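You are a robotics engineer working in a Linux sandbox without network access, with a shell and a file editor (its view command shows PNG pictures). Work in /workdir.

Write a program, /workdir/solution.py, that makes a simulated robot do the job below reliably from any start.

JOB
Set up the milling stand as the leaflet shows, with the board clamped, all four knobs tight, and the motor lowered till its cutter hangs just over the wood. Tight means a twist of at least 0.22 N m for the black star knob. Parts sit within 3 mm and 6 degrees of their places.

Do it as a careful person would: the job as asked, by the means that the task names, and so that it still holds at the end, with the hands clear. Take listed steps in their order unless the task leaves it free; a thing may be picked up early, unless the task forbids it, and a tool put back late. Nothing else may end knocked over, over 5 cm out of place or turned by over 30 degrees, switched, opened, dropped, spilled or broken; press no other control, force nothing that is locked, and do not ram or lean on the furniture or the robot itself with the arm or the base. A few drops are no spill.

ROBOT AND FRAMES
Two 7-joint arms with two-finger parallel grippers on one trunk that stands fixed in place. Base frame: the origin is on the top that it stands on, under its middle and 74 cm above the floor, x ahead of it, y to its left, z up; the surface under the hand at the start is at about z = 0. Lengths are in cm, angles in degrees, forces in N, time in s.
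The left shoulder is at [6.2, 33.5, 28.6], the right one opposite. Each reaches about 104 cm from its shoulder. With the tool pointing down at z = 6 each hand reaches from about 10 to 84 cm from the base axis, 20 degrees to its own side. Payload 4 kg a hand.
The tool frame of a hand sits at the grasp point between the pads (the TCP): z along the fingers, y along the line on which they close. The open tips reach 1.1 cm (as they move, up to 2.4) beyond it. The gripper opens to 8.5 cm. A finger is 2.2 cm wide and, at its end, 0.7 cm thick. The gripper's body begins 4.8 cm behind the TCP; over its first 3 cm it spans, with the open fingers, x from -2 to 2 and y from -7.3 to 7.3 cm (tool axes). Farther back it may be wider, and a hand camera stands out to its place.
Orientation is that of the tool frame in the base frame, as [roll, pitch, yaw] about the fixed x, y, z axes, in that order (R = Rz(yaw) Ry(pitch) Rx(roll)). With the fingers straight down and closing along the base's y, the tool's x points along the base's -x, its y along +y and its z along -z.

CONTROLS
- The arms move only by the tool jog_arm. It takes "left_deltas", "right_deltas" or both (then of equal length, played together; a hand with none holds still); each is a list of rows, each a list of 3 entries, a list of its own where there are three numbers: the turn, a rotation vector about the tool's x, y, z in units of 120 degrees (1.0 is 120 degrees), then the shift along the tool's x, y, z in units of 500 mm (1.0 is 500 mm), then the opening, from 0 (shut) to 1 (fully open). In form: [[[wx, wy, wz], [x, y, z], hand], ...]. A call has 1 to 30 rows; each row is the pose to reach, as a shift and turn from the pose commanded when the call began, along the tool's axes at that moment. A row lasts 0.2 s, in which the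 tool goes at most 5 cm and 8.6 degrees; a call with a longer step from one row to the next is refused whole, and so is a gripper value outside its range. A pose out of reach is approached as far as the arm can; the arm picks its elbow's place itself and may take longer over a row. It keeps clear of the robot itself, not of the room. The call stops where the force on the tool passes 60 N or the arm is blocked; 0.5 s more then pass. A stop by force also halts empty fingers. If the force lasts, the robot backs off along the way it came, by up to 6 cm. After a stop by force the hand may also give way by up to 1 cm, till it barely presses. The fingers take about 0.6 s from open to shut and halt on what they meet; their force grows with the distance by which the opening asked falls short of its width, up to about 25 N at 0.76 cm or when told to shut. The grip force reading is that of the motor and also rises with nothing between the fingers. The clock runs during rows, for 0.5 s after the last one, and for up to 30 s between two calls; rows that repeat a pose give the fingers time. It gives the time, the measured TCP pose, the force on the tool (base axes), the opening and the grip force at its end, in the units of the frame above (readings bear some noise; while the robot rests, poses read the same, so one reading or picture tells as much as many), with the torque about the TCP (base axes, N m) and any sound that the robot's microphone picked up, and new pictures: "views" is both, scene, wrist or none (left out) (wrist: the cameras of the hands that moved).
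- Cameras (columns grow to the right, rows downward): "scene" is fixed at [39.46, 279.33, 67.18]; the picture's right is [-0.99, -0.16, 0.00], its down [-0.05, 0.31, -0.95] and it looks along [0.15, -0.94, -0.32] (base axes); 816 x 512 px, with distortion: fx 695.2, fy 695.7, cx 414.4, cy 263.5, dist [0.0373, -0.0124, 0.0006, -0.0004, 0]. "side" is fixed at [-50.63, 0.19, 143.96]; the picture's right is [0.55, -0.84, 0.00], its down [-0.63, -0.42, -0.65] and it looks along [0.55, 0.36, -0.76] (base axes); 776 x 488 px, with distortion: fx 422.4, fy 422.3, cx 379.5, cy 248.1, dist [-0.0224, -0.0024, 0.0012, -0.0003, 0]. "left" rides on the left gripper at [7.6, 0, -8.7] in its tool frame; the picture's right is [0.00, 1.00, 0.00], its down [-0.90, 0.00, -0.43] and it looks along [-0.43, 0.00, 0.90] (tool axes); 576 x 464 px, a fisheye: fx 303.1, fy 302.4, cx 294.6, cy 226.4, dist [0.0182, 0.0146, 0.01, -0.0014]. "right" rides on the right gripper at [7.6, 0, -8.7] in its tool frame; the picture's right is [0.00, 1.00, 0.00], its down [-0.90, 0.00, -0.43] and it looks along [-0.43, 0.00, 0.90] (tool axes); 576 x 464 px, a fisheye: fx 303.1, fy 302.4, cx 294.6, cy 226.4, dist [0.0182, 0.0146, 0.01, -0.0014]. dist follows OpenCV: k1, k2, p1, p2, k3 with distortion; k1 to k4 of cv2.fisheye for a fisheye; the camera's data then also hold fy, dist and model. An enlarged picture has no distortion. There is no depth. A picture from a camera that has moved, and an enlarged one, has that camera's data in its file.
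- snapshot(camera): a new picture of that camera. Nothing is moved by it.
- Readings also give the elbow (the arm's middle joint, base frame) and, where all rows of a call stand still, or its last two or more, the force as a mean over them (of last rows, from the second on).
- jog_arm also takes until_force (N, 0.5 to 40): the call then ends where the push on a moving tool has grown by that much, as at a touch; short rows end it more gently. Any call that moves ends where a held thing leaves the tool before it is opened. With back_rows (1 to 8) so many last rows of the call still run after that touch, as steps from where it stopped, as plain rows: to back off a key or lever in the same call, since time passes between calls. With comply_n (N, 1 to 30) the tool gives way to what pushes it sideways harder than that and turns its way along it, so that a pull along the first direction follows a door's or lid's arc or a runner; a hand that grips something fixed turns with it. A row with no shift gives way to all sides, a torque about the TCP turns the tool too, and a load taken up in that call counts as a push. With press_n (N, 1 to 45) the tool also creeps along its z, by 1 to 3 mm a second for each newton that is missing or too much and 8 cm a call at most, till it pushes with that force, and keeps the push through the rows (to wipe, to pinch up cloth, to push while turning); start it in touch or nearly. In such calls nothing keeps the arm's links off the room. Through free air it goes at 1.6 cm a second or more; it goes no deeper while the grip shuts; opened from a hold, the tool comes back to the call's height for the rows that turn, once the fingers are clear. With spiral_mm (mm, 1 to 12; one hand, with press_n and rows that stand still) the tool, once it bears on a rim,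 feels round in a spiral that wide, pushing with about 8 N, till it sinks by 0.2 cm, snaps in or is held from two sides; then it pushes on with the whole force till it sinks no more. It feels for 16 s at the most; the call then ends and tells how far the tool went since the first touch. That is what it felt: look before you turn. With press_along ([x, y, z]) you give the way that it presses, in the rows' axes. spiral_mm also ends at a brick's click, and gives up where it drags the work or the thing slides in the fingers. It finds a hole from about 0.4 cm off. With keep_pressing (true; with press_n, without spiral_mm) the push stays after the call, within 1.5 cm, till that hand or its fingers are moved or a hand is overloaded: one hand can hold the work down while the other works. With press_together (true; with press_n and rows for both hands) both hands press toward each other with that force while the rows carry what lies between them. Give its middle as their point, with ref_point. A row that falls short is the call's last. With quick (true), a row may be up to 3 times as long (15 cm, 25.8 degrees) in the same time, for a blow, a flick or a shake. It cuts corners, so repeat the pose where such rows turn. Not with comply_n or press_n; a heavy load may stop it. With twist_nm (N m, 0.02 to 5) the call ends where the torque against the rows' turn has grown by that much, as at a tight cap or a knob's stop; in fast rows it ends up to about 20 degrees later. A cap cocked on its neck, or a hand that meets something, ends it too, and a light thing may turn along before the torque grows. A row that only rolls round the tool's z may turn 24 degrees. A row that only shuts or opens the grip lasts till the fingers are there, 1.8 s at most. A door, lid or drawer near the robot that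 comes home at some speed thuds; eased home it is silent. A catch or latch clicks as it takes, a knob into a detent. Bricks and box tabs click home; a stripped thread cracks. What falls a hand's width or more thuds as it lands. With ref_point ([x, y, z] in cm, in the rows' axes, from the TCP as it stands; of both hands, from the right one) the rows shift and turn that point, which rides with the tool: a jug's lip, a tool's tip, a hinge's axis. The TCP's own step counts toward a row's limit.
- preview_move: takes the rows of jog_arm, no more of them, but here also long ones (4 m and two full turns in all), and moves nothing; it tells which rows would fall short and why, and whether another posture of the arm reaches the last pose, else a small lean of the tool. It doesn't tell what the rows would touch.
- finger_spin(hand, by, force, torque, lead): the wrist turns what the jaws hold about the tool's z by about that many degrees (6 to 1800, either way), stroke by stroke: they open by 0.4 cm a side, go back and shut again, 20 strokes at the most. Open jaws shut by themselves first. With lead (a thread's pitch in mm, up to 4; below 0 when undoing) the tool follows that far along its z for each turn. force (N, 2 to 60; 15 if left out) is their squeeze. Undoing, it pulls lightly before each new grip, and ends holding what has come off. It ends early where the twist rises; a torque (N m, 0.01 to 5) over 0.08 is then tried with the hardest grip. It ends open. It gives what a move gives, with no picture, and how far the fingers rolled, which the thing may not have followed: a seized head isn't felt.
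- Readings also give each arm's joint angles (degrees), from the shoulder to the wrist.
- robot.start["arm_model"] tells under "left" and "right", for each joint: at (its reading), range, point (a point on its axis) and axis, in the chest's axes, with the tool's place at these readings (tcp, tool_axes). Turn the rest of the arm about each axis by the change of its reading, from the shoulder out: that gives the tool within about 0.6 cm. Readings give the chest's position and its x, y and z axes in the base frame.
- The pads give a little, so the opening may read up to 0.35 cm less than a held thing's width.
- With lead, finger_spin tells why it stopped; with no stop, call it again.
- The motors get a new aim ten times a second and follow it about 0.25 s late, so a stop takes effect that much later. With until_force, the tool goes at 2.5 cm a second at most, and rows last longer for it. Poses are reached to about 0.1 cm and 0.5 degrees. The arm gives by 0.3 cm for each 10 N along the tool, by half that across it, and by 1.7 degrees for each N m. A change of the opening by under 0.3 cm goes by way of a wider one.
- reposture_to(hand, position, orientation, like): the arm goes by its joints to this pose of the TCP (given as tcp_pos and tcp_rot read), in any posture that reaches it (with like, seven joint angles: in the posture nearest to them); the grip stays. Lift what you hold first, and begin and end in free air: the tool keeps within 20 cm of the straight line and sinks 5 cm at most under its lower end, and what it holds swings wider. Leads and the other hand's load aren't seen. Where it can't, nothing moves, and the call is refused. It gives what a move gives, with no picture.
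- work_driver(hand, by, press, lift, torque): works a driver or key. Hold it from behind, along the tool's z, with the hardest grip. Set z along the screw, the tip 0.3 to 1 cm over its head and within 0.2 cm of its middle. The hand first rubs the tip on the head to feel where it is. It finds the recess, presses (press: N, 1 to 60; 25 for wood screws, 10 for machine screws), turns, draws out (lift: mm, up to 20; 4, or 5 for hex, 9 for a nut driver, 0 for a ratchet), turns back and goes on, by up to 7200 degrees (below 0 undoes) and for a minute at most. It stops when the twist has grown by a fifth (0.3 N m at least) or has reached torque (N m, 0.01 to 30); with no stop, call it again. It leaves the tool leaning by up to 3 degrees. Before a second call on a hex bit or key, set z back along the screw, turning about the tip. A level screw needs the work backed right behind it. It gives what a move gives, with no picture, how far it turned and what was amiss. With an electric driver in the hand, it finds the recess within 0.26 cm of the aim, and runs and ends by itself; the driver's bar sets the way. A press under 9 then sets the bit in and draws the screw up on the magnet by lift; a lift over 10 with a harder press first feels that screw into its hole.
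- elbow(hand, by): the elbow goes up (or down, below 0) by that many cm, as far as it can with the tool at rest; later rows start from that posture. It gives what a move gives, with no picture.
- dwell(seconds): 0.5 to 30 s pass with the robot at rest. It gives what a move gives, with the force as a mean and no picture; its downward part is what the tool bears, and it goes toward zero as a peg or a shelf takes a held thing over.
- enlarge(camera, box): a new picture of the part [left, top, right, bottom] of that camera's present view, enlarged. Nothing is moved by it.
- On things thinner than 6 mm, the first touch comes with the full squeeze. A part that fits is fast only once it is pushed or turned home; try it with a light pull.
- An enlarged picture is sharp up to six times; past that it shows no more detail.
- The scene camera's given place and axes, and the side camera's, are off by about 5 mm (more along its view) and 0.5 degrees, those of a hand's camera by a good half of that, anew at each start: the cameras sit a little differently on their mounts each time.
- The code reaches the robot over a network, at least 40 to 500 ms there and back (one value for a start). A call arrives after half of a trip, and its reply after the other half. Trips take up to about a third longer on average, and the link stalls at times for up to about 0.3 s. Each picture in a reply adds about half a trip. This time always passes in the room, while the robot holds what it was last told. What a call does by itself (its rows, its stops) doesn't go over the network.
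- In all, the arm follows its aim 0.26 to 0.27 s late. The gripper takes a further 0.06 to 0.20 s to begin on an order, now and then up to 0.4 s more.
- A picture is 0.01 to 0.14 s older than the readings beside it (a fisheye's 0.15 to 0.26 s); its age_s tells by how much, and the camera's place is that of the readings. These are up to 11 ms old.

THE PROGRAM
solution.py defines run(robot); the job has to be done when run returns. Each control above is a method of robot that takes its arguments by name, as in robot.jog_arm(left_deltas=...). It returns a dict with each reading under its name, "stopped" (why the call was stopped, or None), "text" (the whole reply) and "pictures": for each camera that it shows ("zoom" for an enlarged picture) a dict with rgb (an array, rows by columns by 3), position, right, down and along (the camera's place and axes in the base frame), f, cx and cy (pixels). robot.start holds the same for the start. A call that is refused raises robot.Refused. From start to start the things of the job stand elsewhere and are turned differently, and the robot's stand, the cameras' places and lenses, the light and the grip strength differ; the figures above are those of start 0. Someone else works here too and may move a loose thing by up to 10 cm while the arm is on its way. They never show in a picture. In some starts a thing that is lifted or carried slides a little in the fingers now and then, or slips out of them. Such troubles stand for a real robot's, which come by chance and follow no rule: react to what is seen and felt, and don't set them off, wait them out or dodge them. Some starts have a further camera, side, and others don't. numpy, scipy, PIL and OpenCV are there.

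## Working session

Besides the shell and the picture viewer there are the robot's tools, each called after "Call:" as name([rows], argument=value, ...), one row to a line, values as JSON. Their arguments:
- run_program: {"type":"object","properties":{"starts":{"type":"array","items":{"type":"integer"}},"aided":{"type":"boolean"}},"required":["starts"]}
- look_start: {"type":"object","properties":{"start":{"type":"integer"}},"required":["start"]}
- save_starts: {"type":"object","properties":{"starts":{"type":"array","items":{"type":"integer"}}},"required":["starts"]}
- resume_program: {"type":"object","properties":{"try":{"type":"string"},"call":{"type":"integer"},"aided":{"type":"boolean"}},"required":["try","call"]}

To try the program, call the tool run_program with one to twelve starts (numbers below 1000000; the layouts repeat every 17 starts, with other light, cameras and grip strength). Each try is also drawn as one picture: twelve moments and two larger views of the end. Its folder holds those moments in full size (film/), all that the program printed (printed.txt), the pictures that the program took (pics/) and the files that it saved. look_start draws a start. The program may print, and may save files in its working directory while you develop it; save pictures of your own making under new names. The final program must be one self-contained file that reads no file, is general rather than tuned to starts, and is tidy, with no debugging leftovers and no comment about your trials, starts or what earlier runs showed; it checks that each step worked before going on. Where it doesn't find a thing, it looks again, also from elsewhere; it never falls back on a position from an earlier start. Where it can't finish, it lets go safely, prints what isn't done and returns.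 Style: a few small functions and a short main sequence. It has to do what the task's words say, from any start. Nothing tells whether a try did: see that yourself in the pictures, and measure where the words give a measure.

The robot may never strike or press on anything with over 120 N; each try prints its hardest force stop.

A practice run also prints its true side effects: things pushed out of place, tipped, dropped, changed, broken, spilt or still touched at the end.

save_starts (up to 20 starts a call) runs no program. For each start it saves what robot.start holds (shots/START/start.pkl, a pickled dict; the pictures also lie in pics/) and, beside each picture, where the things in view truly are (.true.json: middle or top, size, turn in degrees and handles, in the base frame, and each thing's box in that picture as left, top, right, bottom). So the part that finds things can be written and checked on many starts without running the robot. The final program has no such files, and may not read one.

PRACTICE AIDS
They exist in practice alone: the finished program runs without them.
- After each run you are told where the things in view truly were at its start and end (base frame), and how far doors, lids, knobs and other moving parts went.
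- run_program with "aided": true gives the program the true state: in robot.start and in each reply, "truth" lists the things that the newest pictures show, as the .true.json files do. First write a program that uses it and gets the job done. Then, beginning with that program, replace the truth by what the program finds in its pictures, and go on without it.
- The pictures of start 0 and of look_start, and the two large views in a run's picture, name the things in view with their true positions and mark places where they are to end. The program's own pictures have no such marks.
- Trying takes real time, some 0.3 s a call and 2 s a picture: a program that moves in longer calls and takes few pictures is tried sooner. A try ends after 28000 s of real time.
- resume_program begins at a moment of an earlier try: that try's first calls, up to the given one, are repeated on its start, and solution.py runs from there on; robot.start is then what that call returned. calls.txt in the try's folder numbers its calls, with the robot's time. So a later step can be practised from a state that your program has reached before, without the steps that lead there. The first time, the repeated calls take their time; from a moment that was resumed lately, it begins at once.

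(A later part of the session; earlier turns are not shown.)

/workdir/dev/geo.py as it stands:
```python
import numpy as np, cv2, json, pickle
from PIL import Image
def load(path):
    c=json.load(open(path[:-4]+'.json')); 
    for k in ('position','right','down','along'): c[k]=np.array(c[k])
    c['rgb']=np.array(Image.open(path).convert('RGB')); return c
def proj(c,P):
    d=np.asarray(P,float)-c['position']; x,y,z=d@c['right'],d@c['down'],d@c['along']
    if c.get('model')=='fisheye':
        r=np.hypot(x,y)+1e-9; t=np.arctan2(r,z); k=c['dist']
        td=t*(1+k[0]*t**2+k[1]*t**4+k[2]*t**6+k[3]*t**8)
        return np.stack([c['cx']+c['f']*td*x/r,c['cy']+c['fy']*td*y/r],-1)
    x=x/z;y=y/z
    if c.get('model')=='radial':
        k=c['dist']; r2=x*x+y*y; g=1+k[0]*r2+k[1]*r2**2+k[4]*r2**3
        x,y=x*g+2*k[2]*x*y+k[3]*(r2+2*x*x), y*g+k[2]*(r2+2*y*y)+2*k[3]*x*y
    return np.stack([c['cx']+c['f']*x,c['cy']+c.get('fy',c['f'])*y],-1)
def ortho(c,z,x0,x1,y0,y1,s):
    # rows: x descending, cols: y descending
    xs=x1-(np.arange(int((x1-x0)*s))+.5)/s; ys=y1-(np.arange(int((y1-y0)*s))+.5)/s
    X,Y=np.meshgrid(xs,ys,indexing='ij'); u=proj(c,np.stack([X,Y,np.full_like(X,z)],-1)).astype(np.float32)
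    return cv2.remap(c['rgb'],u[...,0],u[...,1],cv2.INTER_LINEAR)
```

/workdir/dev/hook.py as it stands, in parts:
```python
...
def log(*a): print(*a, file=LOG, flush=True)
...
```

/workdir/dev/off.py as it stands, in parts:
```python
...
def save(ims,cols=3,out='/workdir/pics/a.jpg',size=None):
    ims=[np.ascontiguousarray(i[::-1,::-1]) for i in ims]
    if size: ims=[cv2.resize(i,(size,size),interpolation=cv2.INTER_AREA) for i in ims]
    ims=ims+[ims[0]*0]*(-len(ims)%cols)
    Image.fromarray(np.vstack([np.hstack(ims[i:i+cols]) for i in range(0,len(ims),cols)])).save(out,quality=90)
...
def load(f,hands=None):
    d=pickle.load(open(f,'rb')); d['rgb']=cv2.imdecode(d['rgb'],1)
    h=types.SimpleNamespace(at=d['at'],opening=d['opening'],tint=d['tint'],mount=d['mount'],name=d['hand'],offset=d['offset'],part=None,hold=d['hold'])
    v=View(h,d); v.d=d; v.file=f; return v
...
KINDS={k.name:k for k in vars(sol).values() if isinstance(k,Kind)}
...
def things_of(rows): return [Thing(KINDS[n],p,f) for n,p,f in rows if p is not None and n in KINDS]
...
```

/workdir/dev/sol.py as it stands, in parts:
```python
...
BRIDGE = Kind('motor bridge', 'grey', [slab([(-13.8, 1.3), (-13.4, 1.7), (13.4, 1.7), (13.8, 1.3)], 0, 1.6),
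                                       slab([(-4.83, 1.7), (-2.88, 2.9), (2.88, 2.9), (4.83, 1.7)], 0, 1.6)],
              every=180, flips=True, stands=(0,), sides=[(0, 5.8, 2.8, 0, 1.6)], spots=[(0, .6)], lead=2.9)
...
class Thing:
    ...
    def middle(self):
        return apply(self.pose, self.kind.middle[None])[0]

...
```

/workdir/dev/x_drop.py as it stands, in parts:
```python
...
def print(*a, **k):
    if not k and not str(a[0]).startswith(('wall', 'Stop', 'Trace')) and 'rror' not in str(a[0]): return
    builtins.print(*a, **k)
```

```bash
cd /workdir/dev; cat cases.py off.py ex.sh fails.py ed.py; cat steps.py; ls runs 2>/dev/null; ls ../runs | tail -30
```

```text
from off import *
import re
def cases(run,first_only=True):
    """(kind, view files, logged result) for each search after the survey"""
    out=[]; views=[]; on=False; seen=set()
    for l in open(run+'/log.txt'):
        if l.startswith('===='): on=True
        if 'MISHAP' in l or l.startswith('# find_again'): views=[]; seen=set()
        m=re.match(r'(\d+) view',l)
        if m: views.append(f'{run}/v{int(m[1]):03d}.pkl')
        if on and l.startswith('# search'):
            kind=[k for n,k in KINDS.items() if l[9:].startswith(n+' ')][0]
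            if not(first_only and kind in seen): out.append((kind,list(views),l.strip()))
            seen.add(kind)
    return out
def setup(files):
    vs=[load(f) for f in files]; th=things_of(vs[-1].d['things']); return vs,[t for t in th if t.kind.colours]
def true_of(kind,vs,known):
    c=[t for v in vs for t in v.d['truth'] or [] if t['name'].endswith(kind.name)]
    c=[t for t in c if all(norm(k.middle()-t['centre'])>.8 for k in known if k.kind is kind)]
    return c[-1] if c else None
def one(c):
    name,files,l=c; kind=KINDS[name]
    vs,known=setup(files); t0=time.process_time(); m=search(kind,vs,known,bool(kind.sides),[known[1].pose@T for k,T in STEPS if k is kind]); t=true_of(kind,vs,known)
    s=f"{files[0].split('runs/')[1][:-4]}+{len(files)} {kind.name[-10:]} {m.score:.2f}"
    if m.pose is not None:
        mid=Thing(kind,m.pose).middle(); s+=f" {mid.round(1)} hd{head(m.pose):.0f} ln{lean(m.pose):.0f}"
        if t: s+=f" | err {norm(mid-t['centre']):.1f} yaw{t['yaw']:.0f} tilt{t['tilt']}"+(f" {np.round(t['centre'],1)}" if norm(mid-t['centre'])>1 else '')
    return s+f" {time.process_time()-t0:.0f}s"
if __name__=='__main__':
    from multiprocessing import Pool
    cs=[(k.name,f,l) for r in sys.argv[1:] for k,f,l in cases(r)]
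    for r in Pool(2).imap(one,cs): print(r,flush=True)
import sys,glob,types,time,pickle,json
sys.path.insert(0,'/workdir/dev')
import geo
from PIL import Image
src=''.join(open(f).read() for f in sorted(glob.glob('/workdir/dev/src/*.py')))
open('/workdir/dev/sol.py','w').write(src)
from sol import *
import sol
def tcp(o,n): return pose(o[n+'_tcp_pos'],Rotation.from_euler('xyz',o[n+'_tcp_rot'],degrees=True).as_rotvec(degrees=True))
def undist(c,f=300):
    v,u=np.mgrid[:576,:576]; P=c['position']+((u-288)/f)[...,None]*c['right']+((v-288)/f)[...,None]*c['down']+c['along']
    m=(geo.proj(c,P)-.5).astype(np.float32); d=dict(c,f=f,cx=288.5,cy=288.5); d['rgb']=cv2.remap(c['rgb'],m,None,cv2.INTER_CUBIC); return d
def tint(rgb):
    c=chroma(cv2.GaussianBlur(rgb,(0,0),2)); return np.median(c[(c.sum(-1)<-.17)&(c[...,0]<-.04)],0)-COLOURS['table']
def fake(pic,at,opening,t=None,mount=np.eye(4)):
    h=types.SimpleNamespace(at=at,opening=opening,tint=tint(pic['rgb']) if t is None else t,mount=mount); return View(h,pic)
PAL=dict(table=(0,90,0),grey=(200,200,200),paper=(255,255,170),pale=(220,170,80),dark=(120,60,30),orange=(255,120,0),red=(255,0,0),blue=(0,0,255),black=(0,0,0))
def classes(v):
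    im=np.zeros(v.rgb.shape,np.uint8)
    for k,m in v.colours.items(): im[m]=PAL[k]
    return im
def overlay(v,things,im=None,jaw=True):
    im=v.rgb.astype(np.uint8) if im is None else im
    if jaw:
        c,_=cv2.findContours(v.cover(v.jaws,.12).astype(np.uint8),cv2.RETR_LIST,cv2.CHAIN_APPROX_NONE); cv2.drawContours(im,c,-1,(0,255,255),1)
    for t in things:
        if t.pose is None: continue
        T=inv(v.camera())@t.pose
        if apply(T,np.vstack(t.kind.solids))[:,2].min()<1: continue
        for u in v.project(apply(T,outline(v,t.kind,T)[0])): cv2.circle(im,tuple(int(a*16) for a in u),10,(255,0,255),-1,cv2.LINE_AA,4)
    return im
def save(ims,cols=3,out='/workdir/pics/a.jpg',size=None):
    ims=[np.ascontiguousarray(i[::-1,::-1]) for i in ims]
    if size: ims=[cv2.resize(i,(size,size),interpolation=cv2.INTER_AREA) for i in ims]
    ims=ims+[ims[0]*0]*(-len(ims)%cols)
    Image.fromarray(np.vstack([np.hstack(ims[i:i+cols]) for i in range(0,len(ims),cols)])).save(out,quality=90)
def start_view(s,n):
    st=pickle.load(open(f'/workdir/shots/{s}/start.pkl','rb'))
    return fake(undist(geo.load(f'/workdir/shots/{s}/pics/000_{n}.png')),tcp(st,n),8.5)
def head(T): return np.degrees(np.arctan2(T[1,0],T[0,0]))
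def load(f,hands=None):
    d=pickle.load(open(f,'rb')); d['rgb']=cv2.imdecode(d['rgb'],1)
    h=types.SimpleNamespace(at=d['at'],opening=d['opening'],tint=d['tint'],mount=d['mount'],name=d['hand'],offset=d['offset'],part=None,hold=d['hold'])
    v=View(h,d); v.d=d; v.file=f; return v
def load_run(dirn):
    vs=[load(f) for f in sorted(glob.glob(dirn+'/v*.pkl'))]
    last={v.hand.name:v for v in vs}
    for v in vs: v.hand.mount=last[v.hand.name].d['mount']
    return vs
def truths(vs):
    out=[]
    for v in vs:
        for t in v.d['truth'] or []:
            if not any(o['name']==t['name'] and norm(np.subtract(o['centre'],t['centre']))<1 for o in out): out.append(t)
    return out
def terr(thing,tr):
    c=[t for t in tr if t['name'].endswith(thing.kind.name)]
    if not c or thing.pose is None: return None
    m=thing.middle(); t=min(c,key=lambda t:norm(t['centre']-m))
    if norm(t['centre']-m)>3: return None
    e=thing.kind.every if thing.kind.every>15 else 1e-9
    return (m-t['centre']).round(2), round((head(thing.pose)-t['yaw']+e/2)%e-e/2,1)
def bench_of(s,vs):
    import t2
    b=Bench(t2.Mock(s%17)); b.plate.pose=[p for n,p,f in vs[-1].d['things'] if n=='base plate'][0]
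    b.table.pose=b.plate.pose; b.things.append(Thing(FITTINGS,b.plate.pose,True))
    if b.unseen in b.things: b.things.remove(b.unseen)
    return b
KINDS={k.name:k for k in vars(sol).values() if isinstance(k,Kind)}
def debug_panels(kind,T,views,known,size=240,n=3):
    th=Thing(kind,T); ims=best_views({v:v.evidence(kind,known) for v in views},th.middle(),n); rel=Relief(known); out=[]
    for v,im in ims.items():
        u=v.pixels(th.middle()[None])[0]; r=max(kind.size*.8*v.focal/norm(v.camera()[:3,3]-th.middle()),25); k=size/2/r
        M=np.array([[k,0,size/2-k*u[0]],[0,k,size/2-k*u[1]]])
        a=cv2.warpAffine(v.rgb,M,(size,size)).clip(0,255).astype(np.uint8); e=cv2.warpAffine(np.nan_to_num(im[...,3],nan=-2),M,(size,size),flags=0,borderValue=-2)
        e=np.array([(0,0,90),(0,0,0),(110,110,110),(255,255,255)],np.uint8)[(e+2).astype(int)]
        f,votes=edges(v,im,kind,T,.5,rel); Tc=inv(v.camera())@T
        for p in v.project(apply(Tc,outline(v,kind,Tc)[0])):
            for q in(a,e): cv2.circle(q,tuple((M@np.r_[p,1]).round().astype(int).tolist()),1,(255,0,255),-1)
        for p in f[:,5:7]: cv2.circle(a,tuple((M@np.r_[p,1]).round().astype(int).tolist()),1,(0,255,0),-1)
        cv2.putText(a,f'{votes[:,0].sum():.0f}/{votes[:,1].sum():.0f}',(3,15),0,.5,(255,255,0)); out+=[a,e]
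    return np.hstack(out+[out[0]*0]*(2*n-len(out)))
def things_of(rows): return [Thing(KINDS[n],p,f) for n,p,f in rows if p is not None and n in KINDS]
def tpose(kind,t): return pose(t['centre'],t['yaw']*Z)@pose(-kind.middle)
ex () 
{ 
    awk -v n=$2 '/^====/{c++} c==n' ../runs/015_start$1/log.txt | grep -E "^(#|!!|====)|REFUSED" | grep -v "^# check\|^# find_again\|^# in_hand" | sed -E 's/ \([0-9.]+s\)$//; s/ true yaw//' | uniq -c | cut -c4-${W:-170} | head -${3:-9}
}
import sys,re
for f in sys.argv[1:]:
    print('##',f[-8:-4])
    for i,l in enumerate(open(f)):
        if 'FAILED' not in l: continue
        l=re.sub(r'( !the [a-z ]+!)+',' NOHAND',l); l=re.sub(r'( S\.[0-2]\d/\d+)+',' S~',l); l=re.sub(r'( [LR]\d+ !no free way!)+',' NOWAY*',l)
        l=l.replace(' !be put in! !STEP FAILED HERE!','').replace('!where it was!','GONE').replace('!of the fingers!','SLIP').replace('!to be seen!','UNSEEN').replace('!fingers met something!','MET').replace('!does not go in!','NOGO').replace('!not go in!','NOGO').replace('!not sit right!','NOSIT')
        l=re.sub(r'S\S+ (S[.1]\d*\.?\d*/\S+)',r'\1',l)
        print(i-1,l.strip()[:250])
def sub(p,*pairs):
    p='/workdir/dev/src/'+[f for f in __import__('os').listdir('/workdir/dev/src') if f.startswith(str(p))][0]
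    s=open(p).read()
    for a,b in zip(pairs[::2],pairs[1::2]):
        assert s.count(a)==1,(p,a,s.count(a)); s=s.replace(a,b)
    open(p,'w').write(s)
def func(p,name,new):
    import re
    p='/workdir/dev/src/'+[f for f in __import__('os').listdir('/workdir/dev/src') if f.startswith(str(p))][0]
    s=open(p).read(); m=re.search(r'^( *)def '+name+r'\(',s,re.M); ind=m[1]
    e=re.search(r'\n+(?= {0,%d}\S)|\n*\Z'%len(ind),s[m.end():]); 
    open(p,'w').write(s[:m.start()]+new.strip('\n')+s[m.end()+e.start():])
import sys,re
for f in sys.argv[1:]:
    print('#####',f); out=''; t0=0; t=0
    for l in open(f+'/log.txt'):
        l=l.rstrip()
        m=re.match(r'\d+ (\d+)s',l)
        if m: t=int(m[1])
        if l.startswith('===='):
            print(out,f'[{t-t0}s]'); t0=t; out=l.split('->')[0][5:].split()[-2][:4]+' '+l.split('->')[0][5:].split()[-1][:4]+':'
        elif l.startswith('# plan_drag'): out+=' DRAG'
        elif l.startswith('# plan NONE'): pass
        elif l.startswith('# search') and t0:
            m=re.search(r'(\d\.\d\d) (?:None|.*lean (\S+) (?:err \[(.*?)\].*tilt (\d+))?)',l); out+=f" S{m[1][1:] if m[1]<'1' else m[1]}"+(f"/{float(m[2]):.0f}" if m[2] else '')+(f"(e{10*sum(float(a)**2 for a in m[3].split(','))**.5:.0f}t{m[4]})" if m[3] else '')
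        elif l.startswith('# plan'):
            m=re.search(r'(left|right) cost (\S+) tilt (\S+).* to (\S+)',l); out+=f" {m[1][0].upper()}{m[3]}{'' if m[4]=='seat' else '>stage'}"
        elif l.startswith('# in_hand'):
            m=re.search(r'seen-hold \[(.*?)\] rot\(tool\) \[(.*?)\].*?(?:err \[(.*?)\].*tilt (\d+))?( hd|$)',l)
            g=lambda s,k:' '.join(str(round(float(a)*k)) for a in s.replace(',',' ').split()) if s else ''
            out+=f" <{g(m[1],10)}/{g(m[2],1)} e {g(m[3],10)} t{m[4]}>"
        elif 'first touch' in l:
            m=re.search(r'first touch: \[(.*?)\]',l); out+=' SP['+' '.join(str(round(float(a)*10)) for a in m[1].split(','))+']'
        elif 'press_n' in l: out+=' PRESS'
        elif ' fin ' in l: out+=' spin'
        elif 'MISHAP' in l: out+=' !'+' '.join(l.split()[-3:])+'!'
        elif 'REFUSED' in l: out+=' REFUSED'
    print(out,f'[{t-t0}s]')
012_start7
012_start8
012_start9
013_start12
013_start17
013_start7
014_start13
014_start14
014_start15
014_start16
014_start18
014_start20
014_start21
014_start23
014_start25
014_start26
014_start27
014_start28
015_start1003
015_start1004
015_start1005
015_start1006
015_start1007
015_start1008
015_start1009
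015_start1010
015_start1011
015_start1012
015_start1013
015_start1014
```

```bash
cd /workdir/dev; export OMP_NUM_THREADS=1 OPENBLAS_NUM_THREADS=1; cat > dropviews.py <<'EOF'
"""list every drop in a run: step, kind, views that followed, truth"""
from off import *
import re
def drops(run):
    out=[]; step=0; cur=None
    for l in open(run+'/log.txt'):
        if l.startswith('===='): step+=1; kind=[k for n,k in KINDS.items() if l[5:].startswith(n+' ')][0]; cur=None
        elif 'MISHAP' in l and ('DROPPED' in l or 'slipped' in l):
            cur=dict(run=run,step=step,kind=kind,views=[],natural='slipped' in l,res=[]); out.append(cur)
        elif cur is not None:
            m=re.match(r'(\d+) view',l)
            if m: cur['views'].append(f'{run}/v{int(m[1]):03d}.pkl')
            if l.startswith('# search '+kind.name): cur['res'].append((len(cur['views']),l.strip()))
            if l.startswith('# find_again') or 'MISHAP' in l: cur=None
    return out
if __name__=='__main__':
    name=sys.argv[1]
    for r in sys.argv[2:]:
        for d in drops(r):
            if name in d['kind'].name: print(r[-4:],d['step'],d['natural'],[f[-8:-4] for f in d['views']][:8],[re.sub(r'# search \D+','',x[1])[:60] for x in d['res']][:2])
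EOF
python3 dropviews.py bridge ../runs/015_start*; python3 dropviews.py motor ../runs/015_start*
```

```text
1006 15 False ['v789', 'v791', 'v793', 'v795', 'v797', 'v799', 'v801', 'v803'] ['0.51 [39.82, -29.8, 0.0] hd 89.8 lean 0.0  (5.5s)', '0.03 [29.31, -19.64, 9.8] hd -42.3 lean 0.0  (0.4s)']
1007 15 False ['1349', '1351', '1353', '1355', '1357', '1359', '1361', '1363'] ['0.42 [21.01, -6.97, 0.0] hd 90.2 lean 0.0  (10.6s)', '0.03 [31.91, -9.72, 9.8] hd -40.1 lean 0.0  (0.7s)']
1009 15 False ['v670', 'v672', 'v674', 'v676', 'v678', 'v680', 'v682', 'v684'] ['0.51 [22.08, -24.77, 2.29] hd 87.2 lean 48.3  (17.1s)', '0.34 [30.33, -20.16, 9.8] hd -42.7 lean 0.0  (1.3s)']
1010 15 False ['1004', '1006', '1008', '1010', '1012'] ['0.71 [40.09, -53.8, 0.0] hd 96.6 lean 0.0 err [-0.11, -0.1, ', '0.65 [40.04, -52.72, 1.66] hd 96.3 lean 5.9 err [-0.13, 0.9,']
1013 15 False ['v543', 'v545', 'v547', 'v549', 'v551'] ['0.51 [38.45, -25.16, 4.54] hd 92.2 lean 35.7  (6.0s)', '0.74 [38.07, -35.68, 3.16] hd 99.8 lean 90.1 err [-0.04, 0.0']
1006 15 False ['v789', 'v791', 'v793', 'v795', 'v797', 'v799', 'v801', 'v803'] ['0.51 [39.82, -29.8, 0.0] hd 89.8 lean 0.0  (5.5s)', '0.03 [29.31, -19.64, 9.8] hd -42.3 lean 0.0  (0.4s)']
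1007 15 False ['1349', '1351', '1353', '1355', '1357', '1359', '1361', '1363'] ['0.42 [21.01, -6.97, 0.0] hd 90.2 lean 0.0  (10.6s)', '0.03 [31.91, -9.72, 9.8] hd -40.1 lean 0.0  (0.7s)']
1008 18 False ['1195', '1197', '1199', '1202', '1204', '1206', '1208', '1212'] ['0.62 [23.34, 26.46, 14.0] hd 49.9 lean 90.0  (23.7s)', '0.50 [29.91, 20.9, 14.0] hd -130.3 lean 90.0 err [-0.03, 0.0']
1009 15 False ['v670', 'v672', 'v674', 'v676', 'v678', 'v680', 'v682', 'v684'] ['0.51 [22.08, -24.77, 2.29] hd 87.2 lean 48.3  (17.1s)', '0.34 [30.33, -20.16, 9.8] hd -42.7 lean 0.0  (1.3s)']
1010 15 False ['1004', '1006', '1008', '1010', '1012'] ['0.71 [40.09, -53.8, 0.0] hd 96.6 lean 0.0 err [-0.11, -0.1, ', '0.65 [40.04, -52.72, 1.66] hd 96.3 lean 5.9 err [-0.13, 0.9,']
1010 18 False ['1255', '1257', '1259', '1261', '1263'] ['0.68 [46.05, -32.33, 2.6] hd -167.6 lean 90.0 err [0.01, 0.0', '0.87 [53.48, -34.17, 0.65] hd 180.0 lean 90.1  (24.0s)']
1011 18 False ['v810', 'v812', 'v814', 'v816', 'v818'] ['0.63 [24.12, 22.69, 6.17] hd -13.3 lean 30.2  (12.9s)', '0.80 [39.11, 22.63, 1.37] hd 8.0 lean 102.1  (33.8s)']
1013 15 False ['v543', 'v545', 'v547', 'v549', 'v551'] ['0.51 [38.45, -25.16, 4.54] hd 92.2 lean 35.7  (6.0s)', '0.74 [38.07, -35.68, 3.16] hd 99.8 lean 90.1 err [-0.04, 0.0']
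1013 18 False ['v713', 'v715', 'v717', 'v719', 'v721'] ['0.82 [45.05, -23.32, 2.6] hd 35.8 lean 90.0 err [0.05, 0.01,', '0.66 [44.93, -23.22, 2.95] hd 36.4 lean 90.0 err [-0.05, 0.1']
1014 18 False ['1072', '1074', '1076', '1078', '1080', '1082', '1084', '1086'] ['0.65 [39.22, -23.25, 2.6] hd -25.5 lean 90.0 err [0.13, -0.0', '0.54 [39.2, -23.22, 2.6] hd -25.5 lean 90.0 err [0.1, -0.02,']
```

```bash
cd /workdir/dev; export OMP_NUM_THREADS=1 OPENBLAS_NUM_THREADS=1; cat > t30.py <<'EOF'
from dropviews import *
ims=[]
for s in (1006,1007,1009,1013):
    d=[d for d in drops(f'../runs/015_start{s}') if d['kind'] is BRIDGE][0]
    for f in d['views'][:3]:
        v=load(f); ims.append(v.rgb.astype(np.uint8))
    print(s,[(t['centre'],t['yaw'],t['tilt']) for t in v.d['truth'] if 'bridge' in t['name']])
save(ims,3,size=480)
EOF
python3 t30.py
```

```text
1006 [([32.3, -27.5, 6.6], -55.0, 180)]
1007 [([31.0, -15.2, 6.6], -36.0, 180)]
1009 [([31.5, -20.8, 13.4], -44.0, 0)]
1013 [([38.9, -35.6, 3.1], -80.0, 90)]
```

View /workdir/pics/a.jpg

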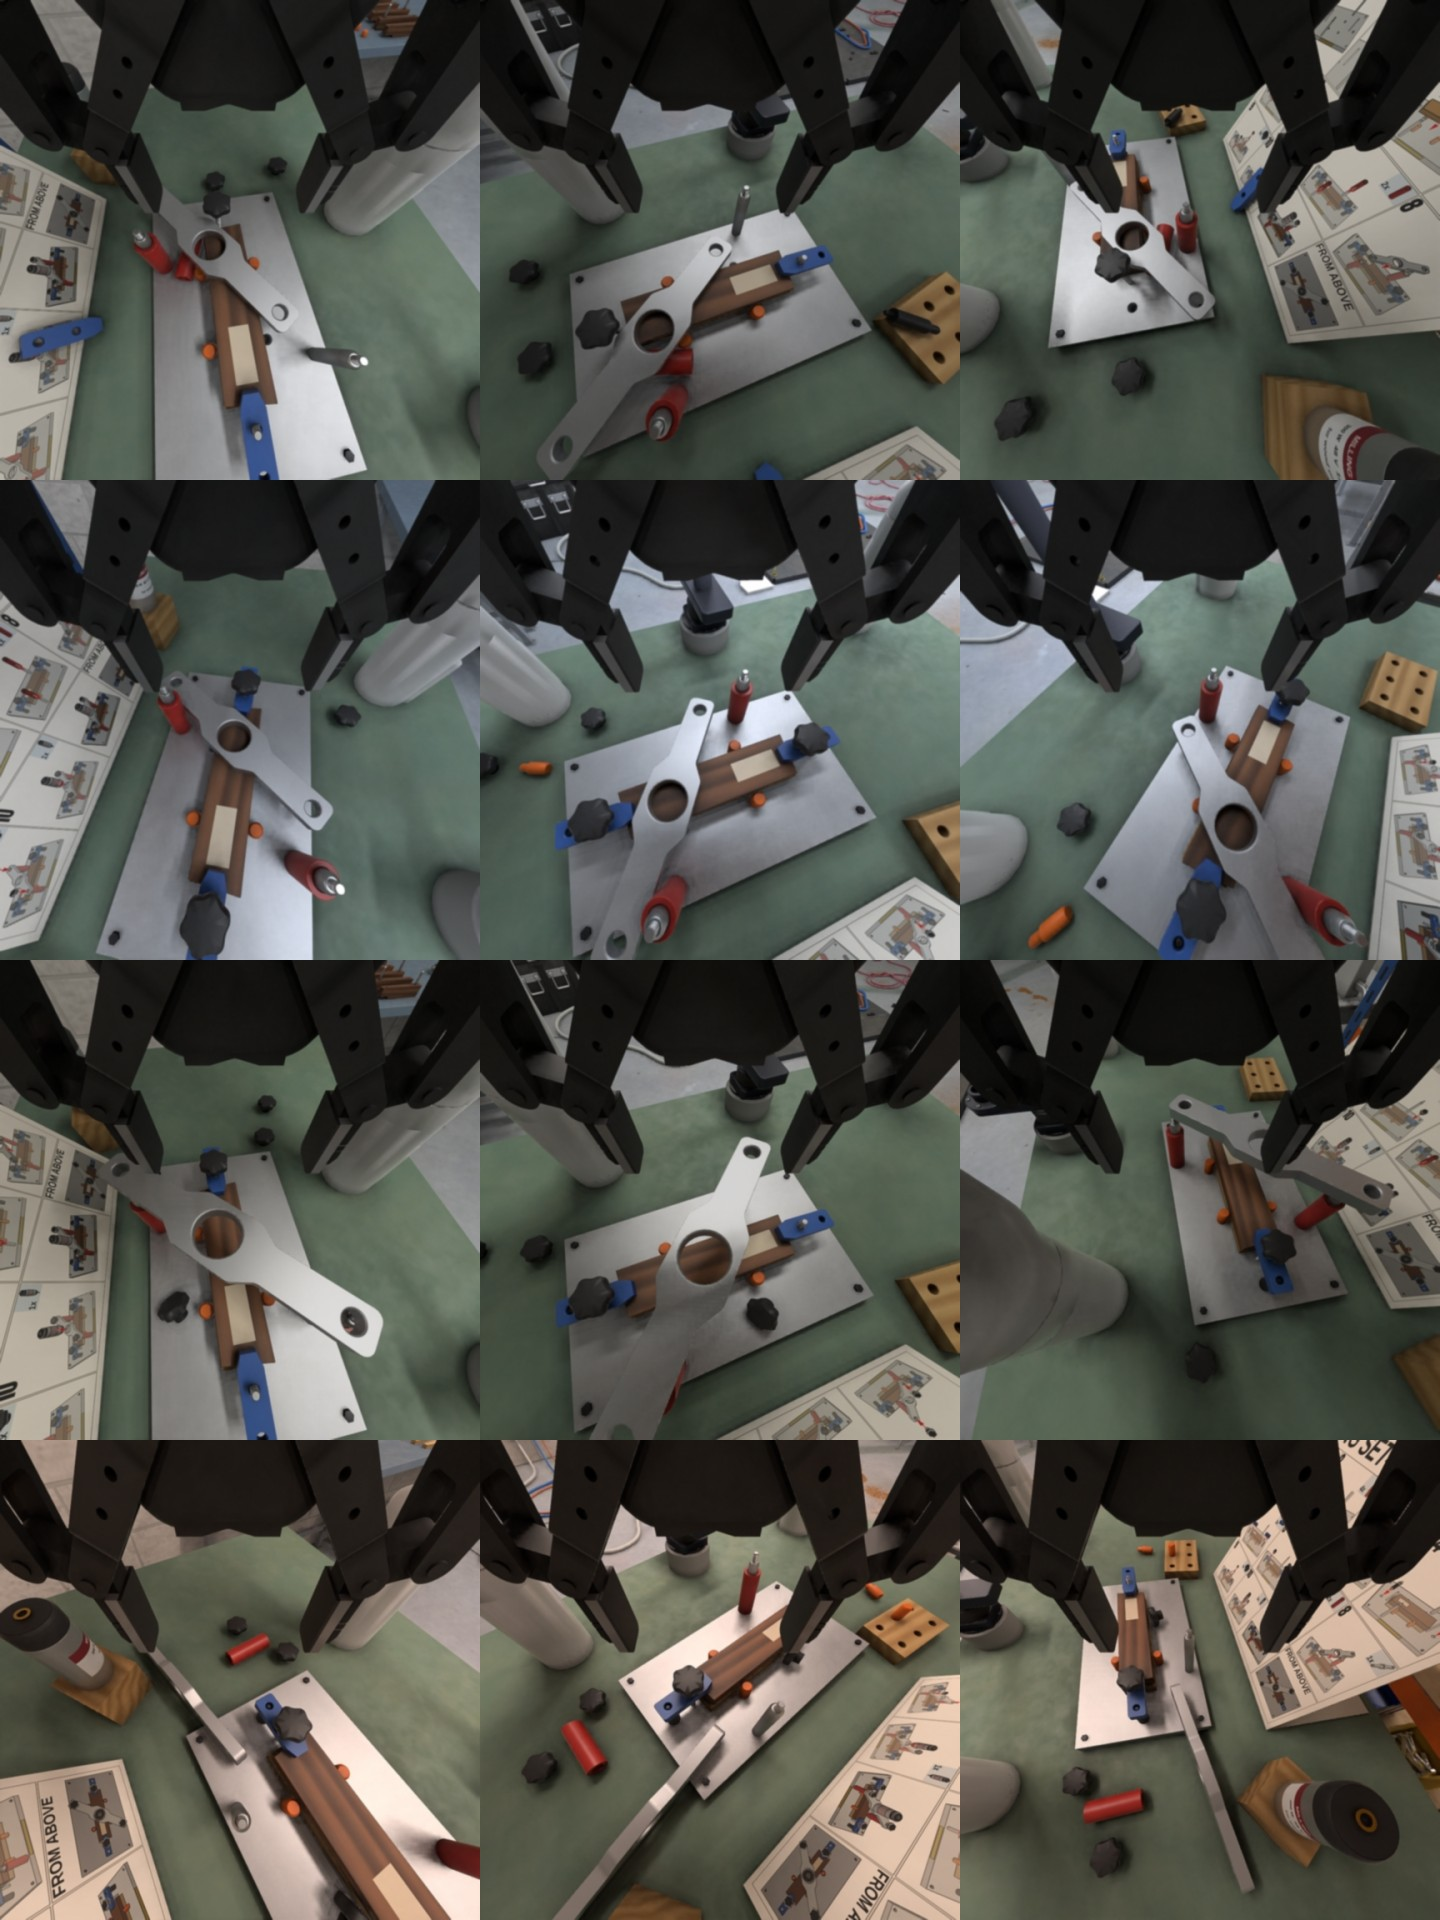

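```bash
cd /workdir/dev; export OMP_NUM_THREADS=1 OPENBLAS_NUM_THREADS=1; cp -r src src_v15; cat > mkset.py <<'EOF'
from dropviews import *
out=[]
for r in sorted(glob.glob('../runs/01[2-5]_start*')):
    if not glob.glob(r+'/v*.pkl'): continue
    try: ds=drops(r)
    except Exception as e: print(r,e); continue
    for d in ds:
        if len(d['views'])<2: continue
        kind=d['kind']; ps=[pickle.load(open(f,'rb')) for f in d['views'][:6]]
        known=[t for t in things_of(ps[0]['things']) if t.kind.colours]
        c=[t for p in ps for t in p['truth'] or [] if t['name'].endswith(kind.name)]
        c=[t for t in c if all(norm(k.middle()-t['centre'])>.8 for k in known if k.kind is kind)]
        uniq=[]
        for t in c[::-1]:
            if all(norm(np.subtract(t['centre'],u['centre']))>1 for u in uniq): uniq.append(t)
        out.append(dict(id=f"{r.split('/')[-1].replace('_start','_')}_{d['step']}"+'n'*d['natural'],kind=kind.name,views=d['views'],truth=uniq,spot=ps[0]['at'][:3,3]))
pickle.dump(out,open('dropset.pkl','wb'))
from collections import Counter
print(len(out),Counter((o['kind'],len(o['truth'])) for o in out))
print([o['id'] for o in out if o['id'].endswith('n')])
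EOF
python3 mkset.py; python3 - <<'EOF'
import pickle,glob
p=pickle.load(open(sorted(glob.glob('/workdir/runs/015_start1009/v6*.pkl'))[3],'rb'))
for t in p['truth']: print({k:v for k,v in t.items() if k not in('box','boxes')})
EOF
```

```text
148 Counter({('stop peg', 1): 23, ('strap clamp', 1): 22, ('star knob', 0): 17, ('heel post', 1): 17, ('depth sleeve', 1): 16, ('packing board', 1): 11, ('star knob', 1): 10, ('hardwood board', 1): 9, ('stop peg', 2): 6, ('motor bridge', 1): 5, ('milling motor', 1): 5, ('heel post', 2): 3, ('strap clamp', 2): 2, ('depth sleeve', 2): 1, ('star knob', 2): 1})
['013_7_14n', '014_15_12n', '014_21_2n', '014_28_10n', '015_1003_1n', '015_1003_5n', '015_1003_8n', '015_1003_8n', '015_1003_12n', '015_1006_6n', '015_1007_1n', '015_1007_4n', '015_1007_5n', '015_1007_10n', '015_1008_16n', '015_1009_9n', '015_1009_13n', '015_1012_5n', '015_1012_12n']
{'name': 'orange stop peg', 'centre': [34.3, -25.0, 2.7], 'size': [1.8, 1.8, 4.1], 'yaw': -51.0, 'tilt': 0, 'foot_top_z': [0.6, 4.7]}
{'name': 'orange stop peg', 'centre': [34.2, -15.0, 2.7], 'size': [1.8, 1.8, 4.1], 'yaw': -73.0, 'tilt': 0, 'foot_top_z': [0.6, 4.7]}
{'name': 'orange stop peg', 'centre': [26.8, -15.0, 2.7], 'size': [1.8, 1.8, 4.1], 'yaw': -61.0, 'tilt': 0, 'foot_top_z': [0.6, 4.7]}
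{'name': 'orange stop peg', 'centre': [26.8, -25.0, 2.7], 'size': [1.8, 1.8, 4.1], 'yaw': 109.0, 'tilt': 0, 'foot_top_z': [0.6, 4.7]}
{'name': 'pale packing board', 'centre': [30.6, -19.9, 2.9], 'size': [22.0, 5.5, 1.8], 'yaw': -90.0, 'tilt': 0, 'foot_top_z': [2.0, 3.8]}
{'name': 'dark hardwood board', 'centre': [30.5, -20.1, 4.8], 'size': [22.0, 5.5, 2.0], 'yaw': -90.0, 'tilt': 0, 'foot_top_z': [3.8, 5.8]}
{'name': 'black heel post', 'centre': [30.5, -35.8, 3.7], 'size': [2.0, 2.0, 6.2], 'yaw': 152.0, 'tilt': 0, 'foot_top_z': [0.6, 6.8]}
{'name': 'blue strap clamp', 'centre': [30.5, -33.1, 6.4], 'size': [8.0, 2.6, 1.2], 'yaw': -91.0, 'tilt': 0, 'foot_top_z': [5.8, 7.0]}
{'name': 'red depth sleeve', 'centre': [27.1, -60.9, 3.9], 'size': [2.8, 2.8, 7.8], 'yaw': -125.0, 'tilt': 0, 'foot_top_z': [0.0, 7.8]}
{'name': 'black heel post', 'centre': [-0.7, 27.2, 1.0], 'size': [2.0, 2.0, 6.2], 'yaw': -37.0, 'tilt': 90, 'foot_top_z': [-0.3, 2.3]}
{'name': 'blue strap clamp', 'centre': [30.5, -6.8, 6.0], 'size': [8.0, 2.6, 1.2], 'yaw': 89.0, 'tilt': 9, 'foot_top_z': [4.7, 7.2]}
{'name': 'red depth sleeve', 'centre': [31.9, -70.4, 3.9], 'size': [2.8, 2.8, 7.8], 'yaw': -68.0, 'tilt': 0, 'foot_top_z': [0.0, 7.8]}
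{'name': 'motor bridge', 'centre': [39.0, -57.7, 0.8], 'size': [27.6, 5.8, 1.6], 'yaw': -90.0, 'tilt': 0, 'foot_top_z': [0.0, 1.6]}
{'name': 'milling motor', 'centre': [49.1, -50.6, 9.4], 'size': [5.2, 5.2, 15.5], 'yaw': -81.0, 'tilt': 0, 'foot_top_z': [1.6, 17.1]}
{'name': 'black star knob', 'centre': [19.5, -43.0, 1.2], 'size': [4.0, 3.5, 2.4], 'yaw': 93.0, 'tilt': 0, 'foot_top_z': [0.0, 2.5]}
{'name': 'black star knob', 'centre': [16.5, -52.3, 1.2], 'size': [4.0, 3.5, 2.4], 'yaw': 105.0, 'tilt': 0, 'foot_top_z': [0.0, 2.5]}
```

```bash
cd /workdir/dev; export OMP_NUM_THREADS=1 OPENBLAS_NUM_THREADS=1; python3 - <<'EOF'
from dropviews import *
S=pickle.load(open('dropset.pkl','rb'))
ims=[]
for o in S:
    if o['kind']!='star knob': continue
    f=o['views'][min(3,len(o['views'])-1)]; v=load(f); im=v.rgb.astype(np.uint8)[::-1,::-1].copy()
    im=(255*(im/255.)**.7).astype(np.uint8)
    cv2.putText(im,o['id'],(5,40),0,1.3,(255,255,0),2); ims.append(im[::-1,::-1])
save(ims,7,size=280)
EOF
```

```text
(no output)
```

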